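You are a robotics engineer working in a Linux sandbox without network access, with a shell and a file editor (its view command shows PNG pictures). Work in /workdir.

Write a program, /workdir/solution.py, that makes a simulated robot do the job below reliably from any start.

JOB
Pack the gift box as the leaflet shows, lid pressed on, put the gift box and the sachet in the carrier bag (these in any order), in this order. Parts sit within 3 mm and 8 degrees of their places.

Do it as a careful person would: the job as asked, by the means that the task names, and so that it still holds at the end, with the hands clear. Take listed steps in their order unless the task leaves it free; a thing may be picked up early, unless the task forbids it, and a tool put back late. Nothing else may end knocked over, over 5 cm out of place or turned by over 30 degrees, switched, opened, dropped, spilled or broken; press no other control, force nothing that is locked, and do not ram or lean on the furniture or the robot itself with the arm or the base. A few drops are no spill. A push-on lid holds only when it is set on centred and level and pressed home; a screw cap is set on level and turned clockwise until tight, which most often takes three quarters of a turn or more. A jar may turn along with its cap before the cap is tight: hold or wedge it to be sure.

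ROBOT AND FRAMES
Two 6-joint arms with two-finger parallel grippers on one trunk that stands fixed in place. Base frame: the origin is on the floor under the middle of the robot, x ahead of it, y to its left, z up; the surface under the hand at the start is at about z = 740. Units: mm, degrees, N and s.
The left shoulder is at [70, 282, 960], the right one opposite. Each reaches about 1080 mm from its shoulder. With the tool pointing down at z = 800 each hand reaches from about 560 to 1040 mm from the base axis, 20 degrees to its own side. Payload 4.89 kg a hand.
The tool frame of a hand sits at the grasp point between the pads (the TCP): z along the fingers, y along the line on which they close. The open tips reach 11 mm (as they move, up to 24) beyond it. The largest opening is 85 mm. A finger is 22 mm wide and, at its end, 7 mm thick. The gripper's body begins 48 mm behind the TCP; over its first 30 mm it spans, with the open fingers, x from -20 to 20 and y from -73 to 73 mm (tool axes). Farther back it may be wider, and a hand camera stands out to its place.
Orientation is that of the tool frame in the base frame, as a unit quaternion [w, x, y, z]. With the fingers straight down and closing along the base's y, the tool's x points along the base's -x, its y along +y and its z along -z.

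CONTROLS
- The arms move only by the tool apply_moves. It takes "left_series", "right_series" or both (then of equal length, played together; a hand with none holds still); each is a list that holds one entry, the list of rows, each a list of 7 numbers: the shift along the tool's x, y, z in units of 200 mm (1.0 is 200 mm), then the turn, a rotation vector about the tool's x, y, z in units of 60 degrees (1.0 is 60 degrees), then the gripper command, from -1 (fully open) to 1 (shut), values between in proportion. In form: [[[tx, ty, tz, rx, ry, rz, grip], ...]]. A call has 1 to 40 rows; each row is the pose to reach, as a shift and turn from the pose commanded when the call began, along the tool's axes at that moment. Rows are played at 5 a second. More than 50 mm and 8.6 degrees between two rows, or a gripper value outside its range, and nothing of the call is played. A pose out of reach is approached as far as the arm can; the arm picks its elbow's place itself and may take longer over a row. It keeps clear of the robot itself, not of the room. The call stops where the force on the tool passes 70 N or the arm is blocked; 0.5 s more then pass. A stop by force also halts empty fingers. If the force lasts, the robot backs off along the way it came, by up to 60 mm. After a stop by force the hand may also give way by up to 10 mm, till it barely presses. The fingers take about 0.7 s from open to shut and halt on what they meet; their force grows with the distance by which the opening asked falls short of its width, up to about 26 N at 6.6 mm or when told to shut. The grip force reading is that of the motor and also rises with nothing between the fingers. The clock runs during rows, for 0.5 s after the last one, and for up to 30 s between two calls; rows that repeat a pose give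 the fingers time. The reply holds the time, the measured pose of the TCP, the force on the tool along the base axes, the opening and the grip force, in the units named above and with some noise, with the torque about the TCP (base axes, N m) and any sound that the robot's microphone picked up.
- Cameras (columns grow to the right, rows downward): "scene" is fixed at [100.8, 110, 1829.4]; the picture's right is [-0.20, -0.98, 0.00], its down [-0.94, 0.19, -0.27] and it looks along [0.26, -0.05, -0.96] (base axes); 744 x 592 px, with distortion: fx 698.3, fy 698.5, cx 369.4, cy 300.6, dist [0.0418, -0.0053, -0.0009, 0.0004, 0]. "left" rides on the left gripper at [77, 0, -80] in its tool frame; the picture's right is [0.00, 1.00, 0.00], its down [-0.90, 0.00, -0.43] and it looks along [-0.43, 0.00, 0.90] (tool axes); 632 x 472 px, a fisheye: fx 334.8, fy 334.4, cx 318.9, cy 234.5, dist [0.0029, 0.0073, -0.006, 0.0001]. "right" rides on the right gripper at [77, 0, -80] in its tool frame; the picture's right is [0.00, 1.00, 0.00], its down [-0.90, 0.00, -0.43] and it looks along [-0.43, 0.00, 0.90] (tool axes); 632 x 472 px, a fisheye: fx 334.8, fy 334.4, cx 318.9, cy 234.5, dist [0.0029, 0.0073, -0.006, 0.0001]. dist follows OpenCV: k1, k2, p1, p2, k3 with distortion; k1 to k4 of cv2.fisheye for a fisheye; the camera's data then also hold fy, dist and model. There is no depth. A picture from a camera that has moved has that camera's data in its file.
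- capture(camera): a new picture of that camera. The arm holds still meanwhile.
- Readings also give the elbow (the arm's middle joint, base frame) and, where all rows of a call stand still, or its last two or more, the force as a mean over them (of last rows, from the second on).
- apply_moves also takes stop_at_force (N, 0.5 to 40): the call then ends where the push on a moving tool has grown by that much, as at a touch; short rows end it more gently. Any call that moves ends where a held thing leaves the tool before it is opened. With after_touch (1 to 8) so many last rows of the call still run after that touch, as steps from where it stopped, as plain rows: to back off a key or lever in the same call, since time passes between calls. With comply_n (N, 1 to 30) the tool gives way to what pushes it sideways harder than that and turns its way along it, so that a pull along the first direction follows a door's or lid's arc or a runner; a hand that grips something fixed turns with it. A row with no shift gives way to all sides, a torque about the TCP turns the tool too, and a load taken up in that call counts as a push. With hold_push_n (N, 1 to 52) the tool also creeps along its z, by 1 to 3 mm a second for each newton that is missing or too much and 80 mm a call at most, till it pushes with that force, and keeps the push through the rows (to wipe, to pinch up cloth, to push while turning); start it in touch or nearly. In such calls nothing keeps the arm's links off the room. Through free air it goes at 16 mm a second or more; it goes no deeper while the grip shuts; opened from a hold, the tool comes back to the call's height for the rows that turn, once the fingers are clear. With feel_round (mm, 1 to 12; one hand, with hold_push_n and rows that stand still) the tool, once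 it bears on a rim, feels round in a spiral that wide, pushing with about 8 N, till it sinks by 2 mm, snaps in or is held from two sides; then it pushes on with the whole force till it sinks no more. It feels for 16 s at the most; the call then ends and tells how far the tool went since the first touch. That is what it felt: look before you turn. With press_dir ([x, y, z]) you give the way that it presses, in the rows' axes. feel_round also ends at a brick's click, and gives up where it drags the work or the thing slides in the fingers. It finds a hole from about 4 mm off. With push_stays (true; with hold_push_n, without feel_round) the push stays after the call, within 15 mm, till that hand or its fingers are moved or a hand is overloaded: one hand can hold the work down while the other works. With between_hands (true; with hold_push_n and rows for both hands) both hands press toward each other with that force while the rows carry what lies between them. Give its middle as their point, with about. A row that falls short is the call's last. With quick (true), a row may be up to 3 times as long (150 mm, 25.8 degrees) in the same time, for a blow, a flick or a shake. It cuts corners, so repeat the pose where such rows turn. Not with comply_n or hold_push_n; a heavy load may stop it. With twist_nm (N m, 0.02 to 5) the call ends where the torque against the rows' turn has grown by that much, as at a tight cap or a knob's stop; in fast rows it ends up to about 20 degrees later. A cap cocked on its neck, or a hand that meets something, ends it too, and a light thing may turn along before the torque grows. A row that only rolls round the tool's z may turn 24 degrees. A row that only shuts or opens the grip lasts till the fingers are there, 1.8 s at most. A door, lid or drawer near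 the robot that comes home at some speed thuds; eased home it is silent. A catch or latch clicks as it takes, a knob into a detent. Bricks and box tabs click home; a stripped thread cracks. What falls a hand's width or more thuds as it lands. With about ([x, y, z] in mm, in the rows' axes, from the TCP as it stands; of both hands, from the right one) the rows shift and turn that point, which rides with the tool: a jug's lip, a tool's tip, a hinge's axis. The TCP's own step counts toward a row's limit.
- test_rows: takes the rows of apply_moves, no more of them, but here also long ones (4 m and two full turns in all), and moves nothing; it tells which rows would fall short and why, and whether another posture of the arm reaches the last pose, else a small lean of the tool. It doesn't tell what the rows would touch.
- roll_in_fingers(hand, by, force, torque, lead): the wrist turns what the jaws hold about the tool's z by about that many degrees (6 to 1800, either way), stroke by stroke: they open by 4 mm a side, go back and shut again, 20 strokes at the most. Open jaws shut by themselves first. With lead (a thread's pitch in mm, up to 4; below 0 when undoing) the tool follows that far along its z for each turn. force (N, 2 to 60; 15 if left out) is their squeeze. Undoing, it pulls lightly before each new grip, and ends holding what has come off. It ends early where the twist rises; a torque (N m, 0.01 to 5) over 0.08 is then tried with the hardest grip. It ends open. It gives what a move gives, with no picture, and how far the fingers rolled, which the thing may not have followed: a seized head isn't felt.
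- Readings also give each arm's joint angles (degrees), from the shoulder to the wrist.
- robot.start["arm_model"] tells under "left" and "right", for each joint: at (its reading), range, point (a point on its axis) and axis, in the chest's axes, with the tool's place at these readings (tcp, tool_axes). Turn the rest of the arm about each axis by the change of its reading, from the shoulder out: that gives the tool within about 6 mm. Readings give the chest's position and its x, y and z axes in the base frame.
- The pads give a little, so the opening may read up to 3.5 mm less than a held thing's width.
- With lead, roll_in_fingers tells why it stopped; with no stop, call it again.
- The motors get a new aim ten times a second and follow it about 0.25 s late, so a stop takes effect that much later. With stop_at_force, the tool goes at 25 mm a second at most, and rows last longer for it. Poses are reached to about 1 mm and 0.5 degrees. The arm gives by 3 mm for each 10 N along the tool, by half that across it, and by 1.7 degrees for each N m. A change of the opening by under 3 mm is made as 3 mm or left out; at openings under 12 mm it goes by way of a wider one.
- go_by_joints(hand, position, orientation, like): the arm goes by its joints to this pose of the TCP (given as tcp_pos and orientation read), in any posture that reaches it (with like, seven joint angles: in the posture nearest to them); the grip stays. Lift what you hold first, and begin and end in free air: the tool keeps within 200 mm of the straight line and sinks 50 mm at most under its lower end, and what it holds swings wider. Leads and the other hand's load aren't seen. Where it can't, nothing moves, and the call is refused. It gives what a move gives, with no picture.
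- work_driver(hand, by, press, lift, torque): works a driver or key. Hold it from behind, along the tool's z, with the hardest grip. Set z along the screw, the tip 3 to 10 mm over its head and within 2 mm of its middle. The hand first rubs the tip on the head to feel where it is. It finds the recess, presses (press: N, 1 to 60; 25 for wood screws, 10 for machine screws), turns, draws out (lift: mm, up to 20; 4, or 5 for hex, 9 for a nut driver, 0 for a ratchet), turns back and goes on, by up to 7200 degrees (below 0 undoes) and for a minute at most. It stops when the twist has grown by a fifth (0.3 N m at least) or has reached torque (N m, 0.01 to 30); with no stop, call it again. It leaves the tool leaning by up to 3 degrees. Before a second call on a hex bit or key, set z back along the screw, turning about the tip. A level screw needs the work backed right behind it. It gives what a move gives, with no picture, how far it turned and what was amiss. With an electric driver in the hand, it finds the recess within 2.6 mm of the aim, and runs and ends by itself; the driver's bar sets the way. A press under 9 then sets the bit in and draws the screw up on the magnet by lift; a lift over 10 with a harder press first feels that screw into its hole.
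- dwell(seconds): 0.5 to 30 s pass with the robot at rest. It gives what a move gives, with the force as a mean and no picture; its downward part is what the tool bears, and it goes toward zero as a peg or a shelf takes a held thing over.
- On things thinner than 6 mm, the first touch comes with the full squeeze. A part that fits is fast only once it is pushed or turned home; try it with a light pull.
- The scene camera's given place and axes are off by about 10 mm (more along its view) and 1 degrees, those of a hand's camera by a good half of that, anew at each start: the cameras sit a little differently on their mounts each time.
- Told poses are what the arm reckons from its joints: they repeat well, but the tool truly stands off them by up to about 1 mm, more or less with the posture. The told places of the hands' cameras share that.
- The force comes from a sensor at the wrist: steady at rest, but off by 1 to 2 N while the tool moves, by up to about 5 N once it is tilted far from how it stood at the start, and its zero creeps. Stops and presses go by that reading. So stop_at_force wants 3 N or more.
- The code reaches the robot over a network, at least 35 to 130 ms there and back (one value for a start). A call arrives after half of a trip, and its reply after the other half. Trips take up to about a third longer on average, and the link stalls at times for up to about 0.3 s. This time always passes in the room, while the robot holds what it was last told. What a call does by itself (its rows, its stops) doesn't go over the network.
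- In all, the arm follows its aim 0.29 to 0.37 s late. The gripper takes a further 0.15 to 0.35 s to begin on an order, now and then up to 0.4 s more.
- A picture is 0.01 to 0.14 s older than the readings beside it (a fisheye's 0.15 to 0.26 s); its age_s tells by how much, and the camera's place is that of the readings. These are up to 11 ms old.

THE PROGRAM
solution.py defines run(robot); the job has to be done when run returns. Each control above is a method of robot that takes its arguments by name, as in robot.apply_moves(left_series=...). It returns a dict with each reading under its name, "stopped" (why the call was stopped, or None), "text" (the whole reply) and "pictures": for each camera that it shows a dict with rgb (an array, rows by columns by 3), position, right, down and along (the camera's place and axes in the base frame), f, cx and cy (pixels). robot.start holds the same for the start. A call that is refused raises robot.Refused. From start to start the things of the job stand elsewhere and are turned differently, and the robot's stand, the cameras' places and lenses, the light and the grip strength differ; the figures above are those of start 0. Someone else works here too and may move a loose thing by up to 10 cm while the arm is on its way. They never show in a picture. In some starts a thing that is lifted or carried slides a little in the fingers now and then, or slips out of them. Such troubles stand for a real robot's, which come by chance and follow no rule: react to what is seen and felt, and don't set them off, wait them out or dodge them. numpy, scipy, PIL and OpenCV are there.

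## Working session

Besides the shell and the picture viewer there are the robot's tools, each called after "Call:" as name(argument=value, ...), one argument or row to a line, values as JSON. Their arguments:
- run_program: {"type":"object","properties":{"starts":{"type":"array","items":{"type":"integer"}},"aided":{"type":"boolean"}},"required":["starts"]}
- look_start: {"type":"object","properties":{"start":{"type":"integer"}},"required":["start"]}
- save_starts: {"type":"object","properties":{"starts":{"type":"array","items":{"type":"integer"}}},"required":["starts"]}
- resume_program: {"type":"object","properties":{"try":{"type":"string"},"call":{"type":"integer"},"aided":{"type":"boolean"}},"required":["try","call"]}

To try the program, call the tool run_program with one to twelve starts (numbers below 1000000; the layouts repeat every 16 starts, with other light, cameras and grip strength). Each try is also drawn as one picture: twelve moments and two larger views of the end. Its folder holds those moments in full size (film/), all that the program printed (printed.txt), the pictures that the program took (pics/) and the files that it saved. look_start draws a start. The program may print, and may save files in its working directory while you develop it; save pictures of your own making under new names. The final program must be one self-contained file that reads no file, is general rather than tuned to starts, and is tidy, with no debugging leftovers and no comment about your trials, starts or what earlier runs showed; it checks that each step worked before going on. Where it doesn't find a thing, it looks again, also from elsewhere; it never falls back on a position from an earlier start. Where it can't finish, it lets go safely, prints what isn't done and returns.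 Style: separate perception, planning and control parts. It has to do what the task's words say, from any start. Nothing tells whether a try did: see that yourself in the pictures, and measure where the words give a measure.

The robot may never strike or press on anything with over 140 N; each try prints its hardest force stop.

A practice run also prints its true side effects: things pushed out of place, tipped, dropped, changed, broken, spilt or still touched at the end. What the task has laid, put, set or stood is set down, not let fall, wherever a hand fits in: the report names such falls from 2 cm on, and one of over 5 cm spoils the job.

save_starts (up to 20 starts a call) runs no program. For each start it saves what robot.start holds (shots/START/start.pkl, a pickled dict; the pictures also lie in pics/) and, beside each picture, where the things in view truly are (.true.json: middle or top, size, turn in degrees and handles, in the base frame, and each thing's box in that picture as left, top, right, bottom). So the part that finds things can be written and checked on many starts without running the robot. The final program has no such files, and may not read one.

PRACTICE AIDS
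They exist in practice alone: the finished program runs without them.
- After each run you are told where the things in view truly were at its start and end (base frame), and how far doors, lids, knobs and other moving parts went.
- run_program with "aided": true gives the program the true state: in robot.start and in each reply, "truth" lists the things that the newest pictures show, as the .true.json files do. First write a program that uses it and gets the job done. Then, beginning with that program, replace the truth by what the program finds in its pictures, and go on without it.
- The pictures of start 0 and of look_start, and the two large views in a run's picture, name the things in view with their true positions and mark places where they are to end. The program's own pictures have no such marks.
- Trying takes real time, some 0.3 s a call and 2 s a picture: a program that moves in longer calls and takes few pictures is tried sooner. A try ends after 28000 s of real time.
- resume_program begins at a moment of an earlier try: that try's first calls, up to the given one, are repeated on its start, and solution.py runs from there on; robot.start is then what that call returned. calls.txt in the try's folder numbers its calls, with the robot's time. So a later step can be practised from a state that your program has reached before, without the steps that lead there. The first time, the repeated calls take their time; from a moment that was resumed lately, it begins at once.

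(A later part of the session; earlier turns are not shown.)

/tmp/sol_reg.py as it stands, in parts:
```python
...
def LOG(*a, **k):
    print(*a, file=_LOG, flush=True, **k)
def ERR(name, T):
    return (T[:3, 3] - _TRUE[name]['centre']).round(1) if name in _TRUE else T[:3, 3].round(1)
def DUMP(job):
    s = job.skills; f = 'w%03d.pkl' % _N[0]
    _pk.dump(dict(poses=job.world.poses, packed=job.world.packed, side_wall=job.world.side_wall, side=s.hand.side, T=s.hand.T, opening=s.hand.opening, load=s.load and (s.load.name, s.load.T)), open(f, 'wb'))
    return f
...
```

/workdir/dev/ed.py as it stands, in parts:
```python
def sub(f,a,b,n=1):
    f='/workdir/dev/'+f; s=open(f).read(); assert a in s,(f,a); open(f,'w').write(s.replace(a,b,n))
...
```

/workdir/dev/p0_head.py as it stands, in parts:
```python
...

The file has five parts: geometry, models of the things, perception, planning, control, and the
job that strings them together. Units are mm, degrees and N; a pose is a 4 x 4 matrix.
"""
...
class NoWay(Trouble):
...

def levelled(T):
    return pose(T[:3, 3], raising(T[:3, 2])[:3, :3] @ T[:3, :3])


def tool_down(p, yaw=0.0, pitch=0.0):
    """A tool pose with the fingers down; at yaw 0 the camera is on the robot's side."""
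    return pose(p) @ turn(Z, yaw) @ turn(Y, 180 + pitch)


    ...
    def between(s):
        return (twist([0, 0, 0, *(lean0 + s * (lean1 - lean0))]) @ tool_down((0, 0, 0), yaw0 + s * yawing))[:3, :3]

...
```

```bash
cd /workdir; cat dev/p5_plan.py; cat dev/build.sh; cat dev/dbg.py
```

```text
# ======================================================================================
# Planning
# ======================================================================================

# ---- The arm and the room it needs ---------------------------------------------------

SIDES = {"left": 1, "right": -1}
UPPER_ARM, FOREARM = 425.0, 392.0
ARM_RADII = np.array([50.0, 62, 62, 62, 55, 58, 62, 72])


@dataclass
class Posture:
    points: np.ndarray
    shoulder: np.ndarray
    bearing: float
    roll: float


def posture(side, T):
    """Points along the arm, its bearing and the wrist's roll for a tool pose; None if out of reach."""
    sign, tool_x, tool_z = SIDES[side], T[:3, 0], T[:3, 2]
    base, wrist3 = np.array([60.0, 420.0 * sign, 960.0]), T[:3, 3] - 242 * tool_z
    radius = np.linalg.norm((wrist3 - base)[:2])
    bearing = heading(wrist3 - base) + sign * np.degrees(np.arcsin(134 / max(radius, 134)))
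    across = turn(Z, bearing)[:3, 1]
    link = unit(np.cross(tool_z, across))
    wrist2 = wrist3 - 100 * link
    wrist1 = wrist2 + 127 * sign * across
    span = np.linalg.norm(wrist1 - base)
    roll = sign * heading([-link @ tool_x, np.cross(link, tool_x) @ tool_z])
    if radius < 190 or not 170 < span < 800 or abs(tool_z @ across) > 0.9:
        return None
    along, line = (UPPER_ARM ** 2 - FOREARM ** 2 + span ** 2) / (2 * span), unit(wrist1 - base)
    elbow = base + along * line + np.sqrt(UPPER_ARM ** 2 - along ** 2) * np.cross(line, across)
    points = np.array([wrist3 + 45 * tool_z, wrist3, wrist2, *np.linspace(wrist1, elbow, 5)])
    return Posture(points, base - 138 * sign * across, bearing, roll)


def arm_blocks(side, T):
    """The room that an arm takes, with the distance that the other arm has to keep."""
    arm = posture(side, T)
    base = np.array([60.0, 420.0 * SIDES[side], 960.0])
    elbow = arm.points[-1] + arm.shoulder - base
    return [block((-90, -120, -330), (140, 120, 60)).moved(T), rod(arm.points[3], arm.points[-1], 90),
            rod(arm.shoulder + 90 * unit(arm.shoulder - elbow), elbow, 110), rod(base - 300 * Z, base + 110 * Z, 110)]


@functools.cache
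def gripper_skin(opening):
    """Points on the gripper, and the extra room that each needs; the finger ends come first."""
    parts = finger_blocks(opening)
    ends = np.vstack([part.skin(6) for part in parts[:4]])
    rest = np.vstack([part.skin(14) for part in parts[4:] + PALM + CAMERA_HOUSING])
    return np.vstack([ends, rest]), np.concatenate([np.zeros(len(ends)), np.full(len(rest), 3.0)])


def skin_of(blocks):
    return np.vstack([np.zeros((0, 3))] + [part.skin(10) for part in blocks])


def clearance(side, T, opening, blocks, load=skin_of([])):
    """The least distance of the arm, the gripper and its load from the blocks; negative if out of reach."""
    arm = posture(side, T)
    if arm is None or abs(arm.roll) > 170:
        return -1e3
    skin, extra = gripper_skin(round(opening))
    points = np.vstack([carry(T, skin), carry(T, load), arm.points])
    extra = np.concatenate([extra, np.zeros(len(load)), ARM_RADII])
    return min((part.distance(points) - extra).min() for part in blocks)


def eased(start, end, step, spin=None):
    """Poses on a straight line that start and end gently; step is the most mm for a row."""
    between, degrees = orientation_path(start, end, spin)
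    length = np.linalg.norm(end[:3, 3] - start[:3, 3])
    count = int(np.ceil(max(length / step, degrees / 7.5, 1e-3) * 1.5))
    t = np.arange(1, count + 1) / count
    return [pose(start[:3, 3] + s * (end[:3, 3] - start[:3, 3]), between(s)) for s in t * t * (3 - 2 * t)]


def path_through(side, stops, step):
    """Poses from stop to stop; the wrist goes the way round that its joint allows."""
    path = []
    for start, end in zip(stops, stops[1:]):
        a, b = posture(side, start), posture(side, end)
        spin = b.bearing - a.bearing + SIDES[side] * (b.roll - a.roll) if a and b else None
        if max(apart(start, end)) > 0.05:
            path += eased(start, end, step, spin)
    return path or stops[-1:]


def at_height(T, z):
    return pose((*T[:2, 3], z), T[:3, :3])


# ---- Grasps --------------------------------------------------------------------------

@dataclass(eq=False)
class Grasp:
    """The tool's pose in a thing's frame, the width held, and the openings to come with, to hold and to let go.

    The hold needs some force, the thing may give by some mm in it, and the tips may be aimed some mm into the table.
    In a blind grasp the camera cannot measure the thing, because it is edge on or squeezed out of shape.
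    """
    T: np.ndarray
    width: float
    opening: float
    squeeze: float
    release: float
    cost: float = 0.0
    force: float = 8.0
    give: float = 6.0
    scrape: float = 0.0
    blind: bool = False


def grasp_at(point, yaw, width, opening, squeeze, release, lean=0, depth=0.0, frame=np.eye(4), **more):
    """A grasp whose tips go some depth past a point; with no lean it comes from the top of the frame."""
    T = frame @ tool_down(point, yaw, lean) @ shift(z=depth - tip_reach(width))
    return Grasp(T, width, opening, squeeze, release, **{"cost": 0.1 * abs(depth - 5) * bool(lean)} | more)


def leaning_grasps(point, yaw, width, opening, depths, **more):
    """Grasps from all sides round one closing line, to stand up or turn what has toppled."""
    leans = [sign * lean for lean in (30, 45, 60, 90, 120, 135, 150) for sign in (1, -1)] + [180]
    return [grasp_at(point, yaw, width, opening, width - 5, min(width + 12, opening), lean, depth, scrape=1.5, **more)
            for lean in leans for depth in depths]


def endwise_grasp(yaw):
    """A grasp of a lying pot or soap by its two ends, for where its sides are crowded."""
    return grasp_at((0, 0, 0), 0, 40, 56, 35, 52, depth=4, frame=turn(Z, yaw) @ turn(X, 90) @ turn(Y, 90), cost=2.0)


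def tag_pinch(x, z, lean, **more):
    """A grasp of the standing tag by its faces, from above or over one of its upper corners."""
    return grasp_at((x, 0, z), 0, 2, 16, 0, 12.5, lean, blind=True, **more)


def edge_grasp(yaw, lean, height):
    """A light grasp of the lying tag by its side edges; one corner of each pad reaches round, at some height."""
    t = np.radians(lean)
    point = (0, np.sign(lean * yaw) * (11 * abs(np.cos(t)) - 3), height - 11 * abs(np.sin(t)) * np.sign(round(np.cos(t), 3)))
    return grasp_at(point, yaw, 34, 46, 31, 42, lean, force=3.5, scrape=4.5, cost=1.0)


def upending_grasps(name, **more):
    """Grasps of a long thing from its four sides.

    Those that lean to its front end stand it on its back end, and from there lay it down on any side.
    Those near its ends serve where its middle is crowded.
    """
    length, width, height = SHAPES[name].size
    sides = [(0, width, height), (180, width, height), (90, height, width), (-90, height, width)]
    spots = [(0, 45, 0.2), (0, 0, 0.0), (length / 2 - 10, 0, 6.0), (10 - length / 2, 0, 6.0)]
    return [grasp_at((x, 0, max(up / 2 - 11, 6)), 0, across, across + 16, across - 3, across + 12, lean, 7, turn(X, roll),
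                     cost=cost, **more) for roll, across, up in sides for x, lean, cost in spots if roll or lean or x]


POTS = ("face cream", "clay mask", "night cream")
# The grasps that fit the room at a thing's final place. The card lid bears only a light squeeze.
SEATING_GRASPS = {name: [grasp_at((0, 0, 6.5), 0, 34, 52, 29, 44)] for name in POTS} | {
    "insert": [grasp_at((-2.75, 0, -1), yaw, 9.5, 28, 0, 24) for yaw in (90, -90)],
    "soap": [grasp_at((0, 0, 6.5), 0, 32, 50, 27, 42)],
    "tag": ([tag_pinch(0, 12, 0), tag_pinch(9, 14.5, 40, cost=3.0), tag_pinch(-9, 14.5, -40, cost=3.0)]
            + [edge_grasp(90, lean, 16) for lean in (35, 45, -35, -45)]),
    "lid": [grasp_at((-10, 0, 2), 0, 58, 72, 55.2, 68, force=5.5)],
    "box": [grasp_at((x, 0, -6), 0, 58, 76, 54.5, 68, force=7.0, scrape=1.5, cost=abs(x) / 10) for x in (0, 32, -32)],
    "shut box": [grasp_at((0, 0, 3.5), 0, 58, 76, 54.5, 65, force=7.0),
                 grasp_at((0, 0, 7), 0, 51, 69, 47.5, 58, frame=turn(X, 90), force=7.0, cost=2.0)],
    "sachet": [grasp_at((0, 0, 30.5), 0, 2.5, 34, 0, 13, blind=True)],
}
OTHER_GRASPS = {name: leaning_grasps((0, 0, 0), 0, 34, 52, [5]) + [endwise_grasp(0)] for name in POTS} | {
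    "soap": (leaning_grasps((0, 0, 0), 0, 32, 48, [4, -4]) + leaning_grasps((0, 0, 0), 90, 16, 32, [4])
             + [grasp_at((0, 0, 6.5), 90, 16, 32, 11, 28), endwise_grasp(0), endwise_grasp(90)]),
    "tag": [edge_grasp(90, sign * lean, 0) for lean in (60, 90, 120) for sign in (1, -1)],
    "insert": upending_grasps("insert"),
    "lid": upending_grasps("lid", force=5.5),
    "sachet": leaning_grasps((0, 0, -26), 90, 71, WIDEST, [6], force=4.0, give=14.0, blind=True),
}


@dataclass
class Hold:
    """A pose of a thing at which one hand has room for one grasp."""
    T: np.ndarray
    cost: float
    out_of_reach: bool = False


@dataclass
class Transfer:
    """One carry of a thing from hold to hold; it is final if it ends at the thing's goal."""
    side: str
    grasp: Grasp
    holds: tuple
    cost: float
    final: bool

    @property
    def start(self):
        return self.holds[0].T

    @property
    def end(self):
        return self.holds[1].T


def links(start, end, extra=0.0, final=False):
    """The carries between two sets of holds."""
    pairs = {key: (start[key], end[key]) for key in start if key in end}
    return [Transfer(*key, (a, b), a.cost + b.cost + extra, final)
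            for key, (a, b) in pairs.items() if not (a.out_of_reach or b.out_of_reach)]


def cheapest(transfers):
    return min((transfer.cost for transfer in transfers), default=np.inf)


HOVER = 75.0
SAFE_HEIGHT = 880.0
# How far a carried thing may slide down in the fingers and still be held.
SLIDE = 25.0


class Planner:
    """Finds routes, viewpoints and carries in the world as it is known."""

    def __init__(self, world):
        self.world = world

    def parking(self, side):
        if side == "left":
            return tool_down((270, 690, 1080))
        wall = self.world.side_wall
        return tool_down((310, -330 if wall is None else min(wall + 230, -300), 1070))

    def obstacles(self, side, but=()):
        other = "right" if side == "left" else "left"
        return self.world.fixtures() + self.world.blocks(but) + arm_blocks(other, self.parking(other))

    def routes(self, side, start, end, opening, load):
        """Free ways from pose to pose, the shortest first: to some height, across, and on to the end."""
        blocks, skin = self.obstacles(side), skin_of(load)
        tight = min(8, *(clearance(side, T, opening, blocks, skin) for T in (start, end))) - 1
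        lowest = max(min(start[2, 3], end[2, 3]), 0 if load else SAFE_HEIGHT)
        heights = [lowest + rise for rise in (0, 20, 45, 75, 110, 150, 200, 250) if not rise or lowest + rise < 1100]
        middle = self.world.beside_mat(0, -40) if "mat" in self.world.poses else np.array([420.0, 0, 0])
        detours = [[], [middle - 40 * X], [middle + 60 * X]]

        def free(stops, need, sag=0.0):
            return all(clearance(side, shift(z=-sag) @ T, opening, blocks, skin) >= need for T in path_through(side, stops, 35))

        margins = [(18, SLIDE * bool(load)), (tight, 0), (min(tight, 3), 0)]
        for (wanted, sag), detour, height in itertools.product(dict.fromkeys(margins), detours, heights):
            up, down = (at_height(T, height if detour else max(height, T[2, 3])) for T in (start, end))
            halfway = path_through(side, [up, down], 45)
            across = [up, *(pose(point + height * Z, halfway[len(halfway) // 2][:3, :3]) for point in detour), down]
            if (all(free(stops, min(tight, wanted)) for stops in ([start, up], [down, end])) and free(across, wanted)
                    and (not sag or free(across, 3, sag))):
                yield [start, *across, end]

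    def viewpoint(self, side, target, yaw, pitch, distance, load):
        """A free pose from which the camera sees the target, or None."""
        blocks, skin = self.obstacles(side), skin_of(load)
        for farther, swing in itertools.product((0, 40, 90), (0, 20, -20)):
            T = tool_down((0, 0, 0), yaw + swing, pitch)
            T[:3, 3] = target - carry(T, CAMERA_MOUNT[:3, 3] + (distance + farther) * unit([-0.3, 0, 0.95]))
            if T[2, 3] > 850 and clearance(side, T, WIDEST, blocks, skin) > 18:
                return T
        return None

    def grip_room(self, side, T, grasp, blocks, above=40.0):
        """The clearance for coming to a tool pose, shutting there, and lifting."""
        room, T = np.inf, shift(z=grasp.scrape) @ T
        hover = T @ shift(z=-HOVER)
        approach = [T, T @ shift(z=-30), hover, at_height(hover, max(hover[2, 3], SAFE_HEIGHT))]
        for A, opening in [*((A, grasp.opening) for A in approach), (T, grasp.width), (shift(z=above) @ T, grasp.width)]:
            if room > 0:
                room = min(room, clearance(side, A, opening, blocks))
        return room

    def holds(self, poses, grasps, but, above=40.0, dislike=lambda side, grasp, tool: 0.0):
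        """For each hand and grasp, the best of some equal poses of a thing."""
        found = {}
        for side in SIDES:
            blocks = self.obstacles(side, but)
            for T, grasp in itertools.product(poses, grasps):
                tool = T @ grasp.T
                lean = angle(tool[:3, 2], -Z)
                arm = posture(side, tool) if lean < 63 and abs(tool[2, 1]) < 0.4 else None
                if arm is None:
                    continue
                crossing = max(0.0, -SIDES[side] * tool[1, 3] - 100)
                cost = (grasp.cost / 2 + (lean / 45) ** 2 + (arm.roll / 160) ** 4 + abs(arm.roll) / 400
                        + (crossing / 250) ** 2 + dislike(side, grasp, tool))
                best = found[side, grasp].cost if (side, grasp) in found else np.inf
                if cost < best:
                    room = self.grip_room(side, tool, grasp, blocks, above)
                    cost += (max(0.0, 12 - room) / 8) ** 2
                    if room > 1.5 and cost < best:
                        found[side, grasp] = Hold(T, cost)
        return found

    def grasps(self, name):
        shut = name == "box" and "lid" in self.world.packed
        return SEATING_GRASPS["shut box" if shut else name] + OTHER_GRASPS.get(name, [])

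    def resting_holds(self, name, T, but=(), toward=()):
        """Holds of a thing where it rests; best those that need little turning on the way to some other holds."""
        def turning(side, grasp, tool):
            return apart(tool, toward[side, grasp].T @ grasp.T)[1] / 240 if (side, grasp) in toward else 0.0

        return self.holds([T @ S for S in self.world.shapes[name].symmetries], self.grasps(name), [name, *but], dislike=turning)

    def seat_holds(self, name):
        """Holds at a part's place in the box; best with the camera high up and over the empty end."""
        box = self.world.where("box")
        poses = [box @ flip @ PLACES[name] for flip in self.world.shapes["box"].symmetries]
        if name != "insert":
            poses.append(poses[0] @ turn(Z, 180))
        camera_side = box[:3, 0] * (name not in ("insert", "lid")) + 3 * Z

        def dislike(side, grasp, tool):
            over_parts = tool[:3, 2] @ box[:3, 0] > 0.3
            return np.inf if over_parts else -0.5 * tool[:3, 0] @ camera_side

        return self.holds(poses, SEATING_GRASPS[name], [name, "box"], 90, dislike)

    def bag_holds(self, name, place, above):
        """Holds at a place in the bag; with the box, the camera has room only over the bag's longer end."""
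        bag = self.world.where("bag")

        def dislike(side, grasp, tool):
            return np.inf if tool[:3, 0] @ bag[:3, 0] < -0.5 else 0.0

        rolls = (0, -90) if name == "box" else (0,)
        poses = [bag @ place @ flip @ turn(X, roll) for flip in self.world.shapes[name].symmetries for roll in rolls]
        return self.holds(poses, self.grasps(name)[:len(rolls)], [name, "bag"], above, dislike)

    def free_places(self, name, T):
        """A few places on the mat, with the most room round them, for a thing that is turned as in some pose."""
        world, shape = self.world, self.world.shapes[name]
        T = shift(*-T[:2, 3], -shape.lowest(T)) @ T
        grid = np.array([world.beside_mat(x, y, MAT_TOP) for x in range(-120, 121, 15) for y in range(-240, 241, 15)])
        skins = grid[:, None] + carry(T, skin_of(shape.solids))
        room = np.min([part.distance(skins).min(axis=1) for part in world.blocks(but=[name])], axis=0)
        merit = np.minimum(room, 70) - 0.1 * np.linalg.norm(grid[:, :2] - (450, 0), axis=1)
        merit[np.minimum(room, world.on_mat(skins).min(axis=1)) < 10] = -np.inf
        places = []
        while len(places) < 3 and np.isfinite(merit.max()):
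            places.append(shift(*grid[merit.argmax()]) @ T)
            merit[np.linalg.norm(grid - grid[merit.argmax()], axis=1) < 70] = -np.inf
        return places

    def stages(self, name, start):
        """Holds at free places, with the thing upright, turned by a right angle, or the way up that it starts."""
        shape = self.world.shapes[name]
        rests = shape.rests[:2] + [(up, period) for up, period in shape.rests[2:]
                                   if any(hold.T[2, :3] @ up > 0.9 for hold in start.values())]
        return [self.resting_holds(name, T) for up, period in rests
                for yaw in range(0, (360 if abs(up[2]) < 0.9 else period) or 1, 45)
                for T in self.free_places(name, turn(Z, yaw) @ raising(up))]

    def relays(self, name, start, goal):
        """The first carries of the ways from some holds to others that set the thing down on the mat in between."""
        stages = self.stages(name, start) if start and goal else []
        if name == "tag":
            stages = [{key: hold for key, hold in stage.items() if abs(hold.T[2, 1]) > 0.5} for stage in stages]
        to_go = [cheapest(links(stage, goal)) for stage in stages]
        for _ in range(2):
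            to_go = [min(to_go[k], *(cheapest(links(stage, other, 4 + cost)) for other, cost in zip(stages, to_go)))
                     for k, stage in enumerate(stages)]
        return [transfer for stage, cost in zip(stages, to_go) if np.isfinite(cost) for transfer in links(start, stage, cost)]

    def freedom(self, name, goal, other, T=None):
        """Grows with the useful holds for a thing and at its goal if another thing is at some pose, or away."""
        known = self.world.poses
        self.world.poses = {key: value for key, value in (known | {other: T}).items() if value is not None}
        try:
            start = self.resting_holds(name, known[name])
            return np.sqrt(len(start)) + np.sqrt(sum(key in start or not key[1].blind for key in goal()))
        finally:
            self.world.poses = known

    def clearings(self, name, goal):
        """For the box and for what crowds a thing, carries to free places; best those that give it most freedom."""
        poses, found = self.world.poses, {}
        now = self.freedom(name, goal, name, poses[name])
        for other in [other for other in SEATING_GRASPS if other in poses and other != name]:
            if other == "box" or self.freedom(name, goal, other) > now:
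                start = self.resting_holds(other, poses[other])
                stages = [stage for stage in self.stages(other, start) if links(start, stage)]
                gains = [self.freedom(name, goal, other, next(iter(stage.values())).T) - now for stage in stages]
                found[other] = [transfer for stage, gain in zip(stages, gains) if gain > 0
                                for transfer in links(start, stage, -5 * gain)]
        return found

    def rough_transfers(self, name):
        """Carries to a free spot with the fingers straight down, for a small, firm thing that lies askew."""
        T, shape, grasps = self.world.poses[name], self.world.shapes[name], []
        for yaw, rise in itertools.product(range(0, 360, 15), (-2, 3, 8)):
            width, least = np.ptp(carry(T, shape.corners) @ turn(Z, yaw)[:3, 1]), shape.size.min()
            grasps.append(grasp_at(T[:3, 3] + rise * Z, yaw, width, width + 12, least - 5, width + 12, frame=inverse(T),
                                   give=width - least + 6, cost=(width + 2 * rise) / 4))
        return links(self.holds([T], grasps, [name]), self.holds(self.free_places(name, T), grasps, [name]))

    def drags(self, name):
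        """Ways to slide a thing clear by a press on its top: the hand, the tool's pose there, and the shift."""
        T, shape, others = self.world.where(name), self.world.shapes[name], self.world.blocks(but=[name])
        skin = carry(T, skin_of(shape.solids))
        longest = heading(T[:3, np.argmax(shape.size * np.linalg.norm(T[:2, :3], axis=0))])

        def merit(way):
            room = sum(min(25, *(part.distance(skin + share * way).min() for part in others)) for share in (0.3, 0.6, 1))
            return room + 0.1 * self.world.on_mat(T[:3, 3] + way)

        way = max((50 * turn(Z, longest + bearing)[:3, 0] for bearing in range(0, 360, 90)), key=merit)
        behind = T[:3, 3] + 0.4 * ((skin - T[:3, 3]) @ unit(way)).min() * unit(way)
        tools = [tool_down((*behind[:2], skin[:, 2].max() + tip_reach(0)), longest + yaw) for yaw in (90, -90, 0, 180)]
        return [(side, tool, way) for tool in tools for side in sorted(SIDES, key=lambda side: -SIDES[side] * T[1, 3])
                if min(clearance(side, shift(*share * way + 3 * Z) @ tool, 0, self.obstacles(side, [name])) for share in (0, 1)) > 3]
#!/bin/sh
cd /workdir && cat dev/p[0-7]_*.py dev/dbg.py > solution.py && python -c "import ast;ast.parse(open('solution.py').read())" && wc -l solution.py

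# ---- development hooks ----
import pickle as _pk, time as _tm
np.set_printoptions(precision=2, suppress=True, linewidth=170)
_LOG = open('log.txt', 'w'); _N = [0, 0]; _T0 = _tm.time()
_TRUE = {}
_NAMES = {'gift box': 'box', 'black box insert': 'insert', 'mini face cream pot': 'face cream', 'mini clay mask pot': 'clay mask', 'mini night cream pot': 'night cream', 'pink guest soap': 'soap', 'small thank-you tag': 'tag', 'gold box lid': 'lid', 'sachet': 'sachet', 'carrier bag': 'bag', 'gift kit board': 'mat', 'gift box leaflet': 'leaflet'}
def LOG(*a, **k):
    print(*a, file=_LOG, flush=True, **k)
def ERR(name, T):
    return (T[:3, 3] - _TRUE[name]['centre']).round(1) if name in _TRUE else T[:3, 3].round(1)
def DUMP(job):
    s = job.skills; f = 'w%03d.pkl' % _N[0]
    _pk.dump(dict(poses=job.world.poses, packed=job.world.packed, side_wall=job.world.side_wall, side=s.hand.side, T=s.hand.T, opening=s.hand.opening, load=s.load and (s.load.name, s.load.T)), open(f, 'wb'))
    return f
_IN = [0.0]
class _Spy:
    def __init__(s, r): s.r = r; s.start = r.start; s.Refused = r.Refused; s.last = dict(r.start)
    def __getattr__(s, name):
        def call(**kw):
            _N[0] += 1
            t0 = _tm.time()
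            rep = getattr(s.r, name)(**kw)
            _IN[0] += _tm.time() - t0
            for t in rep.get('truth') or []:
                n = _NAMES.get(t['name'], t['name'])
                if n in _TRUE and np.linalg.norm(np.subtract(t['centre'], _TRUE[n]['centre'])) > 3 and t['centre'][2] < 800 and _TRUE[n]['centre'][2] < 800: LOG('TRUTH', n, _TRUE[n]['centre'], '->', t['centre'], t.get('tilt'))
                _TRUE[n] = t
            if name == 'capture':
                c = kw['camera']; p = dict(rep['pictures'][c]); rgb = np.asarray(p.pop('rgb'))
                p['png'] = cv2.imencode('.png', rgb)[1]
                _pk.dump({'pic': p, 'opening': s.last.get(c + '_opening'), 'side': c, 'tcp': s.last.get(c + '_tcp_pos'), 'truth': rep.get('truth')}, open('v%03d.pkl' % _N[0], 'wb'))
                LOG('#%d' % _N[0], 'capture', c)
            elif name == 'test_rows':
                if 'every row' not in rep['text']: LOG('#%d' % _N[0], 'test', rep['text'][:200])
            else:
                s.last.update(rep)
                h = 'left' if 'left_series' in kw or kw.get('hand') == 'left' else 'right'
                extra = [l for l in rep['text'].split('\n') if not l.startswith(('left', 'right', 'chest', 'clock')) or 'short' in l]
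                LOG('#%d' % _N[0], 't%.1f' % rep['clock'], h, {k: v for k, v in kw.items() if 'series' not in k} or '', rep[h + '_tcp_pos'], 'F', rep[h + '_ft_force'], *(['M', rep[h + '_ft_torque']] if len(kw) > 1 else []), 'w', rep[h + '_opening'], rep[h + '_gripper_force'], rep['stopped'] or '', extra or '')
            return rep
        return call
_run = run
def run(robot):
    try: _run(_Spy(robot))
    finally: LOG('real', round(_tm.time() - _T0), 'in calls', round(_IN[0]), 'cpu', round(_tm.process_time()), 'calls', _N[0])
```

```bash
cd /workdir; python3 - <<'E'
exec(open('/workdir/dev/ed.py').read())
sub('p0_head.py','''The file has five parts: geometry, models of the things, perception, planning, control, and the
job that strings them together. Units are mm, degrees and N; a pose is a 4 x 4 matrix.''','''The parts of this file: geometry, models of the things, perception, planning, control, and the
job that strings them together. Units are mm, degrees and N; a pose is a 4 x 4 matrix.''')
between('p0_head.py','def levelled(T):','def tool_down(','')
E
grep -n "def tool_down" -B6 dev/p0_head.py | head -12
cat > dev/final.sh <<'E'
#!/bin/sh
# builds the stripped program into $1
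cd /workdir && cat dev/p[0-7]_*.py | grep -v '^ *LOG(' > $1 && python3 -c "import ast,sys;ast.parse(open('$1').read())" && wc -l $1 && ! grep -n 'LOG\|ERR(\|DUMP' $1
E
sh dev/final.sh /tmp/final.py; python3 -m pyflakes /tmp/final.py 2>&1 | head; awk 'length>120' /tmp/final.py | wc -l; awk 'length>130' /tmp/final.py | wc -l; cat dev/ed.py; cat /tmp/reg.txt | cut -c1-4 | sort | uniq -c
```

```text
88-
89-def raising(up):
90-    """The shortest turn that points the given direction upward."""
91-    return turn(np.cross(up, Z) + 1e-9 * X, angle(up, Z))
92-
93-
94:def tool_down(p, yaw=0.0, pitch=0.0):
2355 /tmp/final.py
python3.13: No module named pyflakes
30
6
def sub(f,a,b,n=1):
    f='/workdir/dev/'+f; s=open(f).read(); assert a in s,(f,a); open(f,'w').write(s.replace(a,b,n))
def between(f,a,b,new):
    f='/workdir/dev/'+f; s=open(f).read(); i=s.index(a); j=s.index(b,i+1) if b else len(s); open(f,'w').write(s[:i]+new+s[j:])
      4 SEAT
      5 ok  
```

```bash
cd /workdir; awk 'length>120 {print FILENAME": "FNR": "$0}' dev/p[0-7]_*.py | grep -v 'LOG(' | sed 's/^dev\///; s/_[a-z]*\.py//' ; python3 - <<'E'
import ast,re,collections
s=open('/tmp/final.py').read(); t=ast.parse(s)
names=collections.Counter(re.findall(r'[A-Za-z_][A-Za-z_0-9]*',s))
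defs=set()
for n in ast.walk(t):
    if isinstance(n,(ast.FunctionDef,ast.ClassDef)): defs.add(n.name)
    if isinstance(n,ast.Name) and isinstance(n.ctx,ast.Store): defs.add(n.id)
    if isinstance(n,ast.Attribute) and isinstance(n.ctx,ast.Store): defs.add(n.attr)
    if isinstance(n,ast.alias): defs.add((n.asname or n.name).split('.')[0])
    if isinstance(n,ast.arg): defs.add(n.arg)
print('once:',[d for d in defs if names[d]==1])
for f in ast.walk(t):
    if isinstance(f,ast.FunctionDef):
        st={n.id for n in ast.walk(f) if isinstance(n,ast.Name) and isinstance(n.ctx,ast.Store)}|{a.arg for a in f.args.args}
        ld={n.id for n in ast.walk(f) if isinstance(n,ast.Name) and isinstance(n.ctx,ast.Load)}
        u=st-ld-{'_','self'}
        if u: print(f.name,u)
E
```

```text
p0: 163:     return Block(pose((a + b) / 2) @ inverse(raising(b - a)), np.array([radius, radius, np.linalg.norm(b - a) / 2]), True)
p2: 192:     return best_of(fit_shape(views, shape, start, [8, 8, 0.5, 0.5, 0.5, 10], (20, 12, 6, 3, 1.5), blocks) for start in starts)
p3: 103:     """Likely poses, with their scores, of a shape that rests at the given height: a few places, each with a few turns."""
p3: 160:     proposals = [found for floor in floors for found in propose(evidence, shape, floor, rests or shape.rests, yaws, blocks)]
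p3: 180:     starts = [view.tool @ pose(slide + 15 * Z) @ turn(Y, step * k) @ shift(z=-15) @ in_tool for slide in slides for k in range(-3, 4)]
p4: 90:         up = max((A[:3, :3] @ up for A in (T @ S for S in shape.symmetries) for up, _ in shape.rests), key=lambda up: up[2])
p4: 93:         lifts = [floor - shape.lowest(level) for floor, near in ((MAT_TOP, inside > -8), (TABLE_TOP, inside < 8)) if near]
p4: 174:         """Whether a part is seen in its place in the box, clearly unless it was also felt there; if so, it is packed."""
p4: 176:         box, fit, blocks = max((self.fit_in_box(name, views, self.poses["box"] @ flip) for flip in self.shapes["box"].symmetries),
p4: 194:         fit = max((fit_shape(views, SHAPES[name], T, slack, (25, 14, 7, 3), blocks) for T in starts), key=lambda fit: fit.support)
p4: 211:         self.fit_fixture("mat", views, [shift(x, y) @ self.poses["mat"] for x in range(-140, 141, 35) for y in range(-70, 71, 35)])
p5: 146:     point = (0, np.sign(lean * yaw) * (11 * abs(np.cos(t)) - 3), height - 11 * abs(np.sin(t)) * np.sign(round(np.cos(t), 3)))
p5: 159:     return [grasp_at((x, 0, max(up / 2 - 11, 6)), 0, across, across + 16, across - 3, across + 12, lean, 7, turn(X, roll),
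p5: 255:             return all(clearance(side, shift(z=-sag) @ T, opening, blocks, skin) >= need for T in path_through(side, stops, 35))
p5: 281:         for A, opening in [*((A, grasp.opening) for A in approach), (T, grasp.width), (shift(z=above) @ T, grasp.width)]:
p5: 317:         return self.holds([T @ S for S in self.world.shapes[name].symmetries], self.grasps(name), [name, *but], dislike=turning)
p5: 377:         return [transfer for stage, cost in zip(stages, to_go) if np.isfinite(cost) for transfer in links(start, stage, cost)]
p5: 418:             room = sum(min(25, *(part.distance(skin + share * way).min() for part in others)) for share in (0.3, 0.6, 1))
p5: 425:                 if min(clearance(side, shift(*share * way + 3 * Z) @ tool, 0, self.obstacles(side, [name])) for share in (0, 1)) > 3]
p6: 176:         return [solid.moved(tool @ self.load.T) for solid in self.world.shapes[self.load.name].solids] if self.load else []
p6: 306:             if self.planner.grip_room(hand.side, world.poses[name] @ grasp.T, grasp, self.planner.obstacles(hand.side, [name])) < 0:
p7: 13:     tag=[(0, 0), (-1.1, 0), (1.1, 0), (0, 0), (0, 1.6), (0, -1.6), (0, 3.2), (0, -3.2), (2.4, 0), (-2.4, 0), (0, 4.8), (0, -4.8)])
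p7: 33:         steps |= {f"pack the {name}": functools.partial(self.pack, name) for name in PLACES if name not in self.world.packed}
p7: 142:         views = skills.look_from([(target, 90, 25, 330), (target + (0, 60, 0), 90, 30, 300), (target + (0, 40, 0), -90, -5, 330)])
p7: 143:         if not ("bag" in world.poses and world.refit("bag", views)) and not world.find("bag", views, world.areas(target)[1:2]):
p7: 153:         return [name for name in LOOSE_THINGS if name not in (*self.world.poses, *self.world.packed, *self.bagged, *held)]
p7: 166:                   [(0, -130, -90, 15), (0, 40, -90, 10), (20, 230, -90, 10), (40, 220, 0, -5), (0, -60, 0, 0), (40, 150, 80, 5)]]
p7: 268:         """Moves the thing that crowds the named one most, or the box, to a free place; failing that, uses rougher means."""
p7: 291:         transfer = self.in_reach(name, [transfer for stage in self.planner.stages(name, start) for transfer in links(start, stage)])
p7: 377:         skills.travel_to_any([shift(-90, 240 - 20 * k) @ aim(0, 110 + 30 * k) for k in range(5)] + [shift(-110) @ aim(0, 265)], 12)
once: []
dislike {'side', 'grasp'}
dislike {'side', 'grasp'}
```

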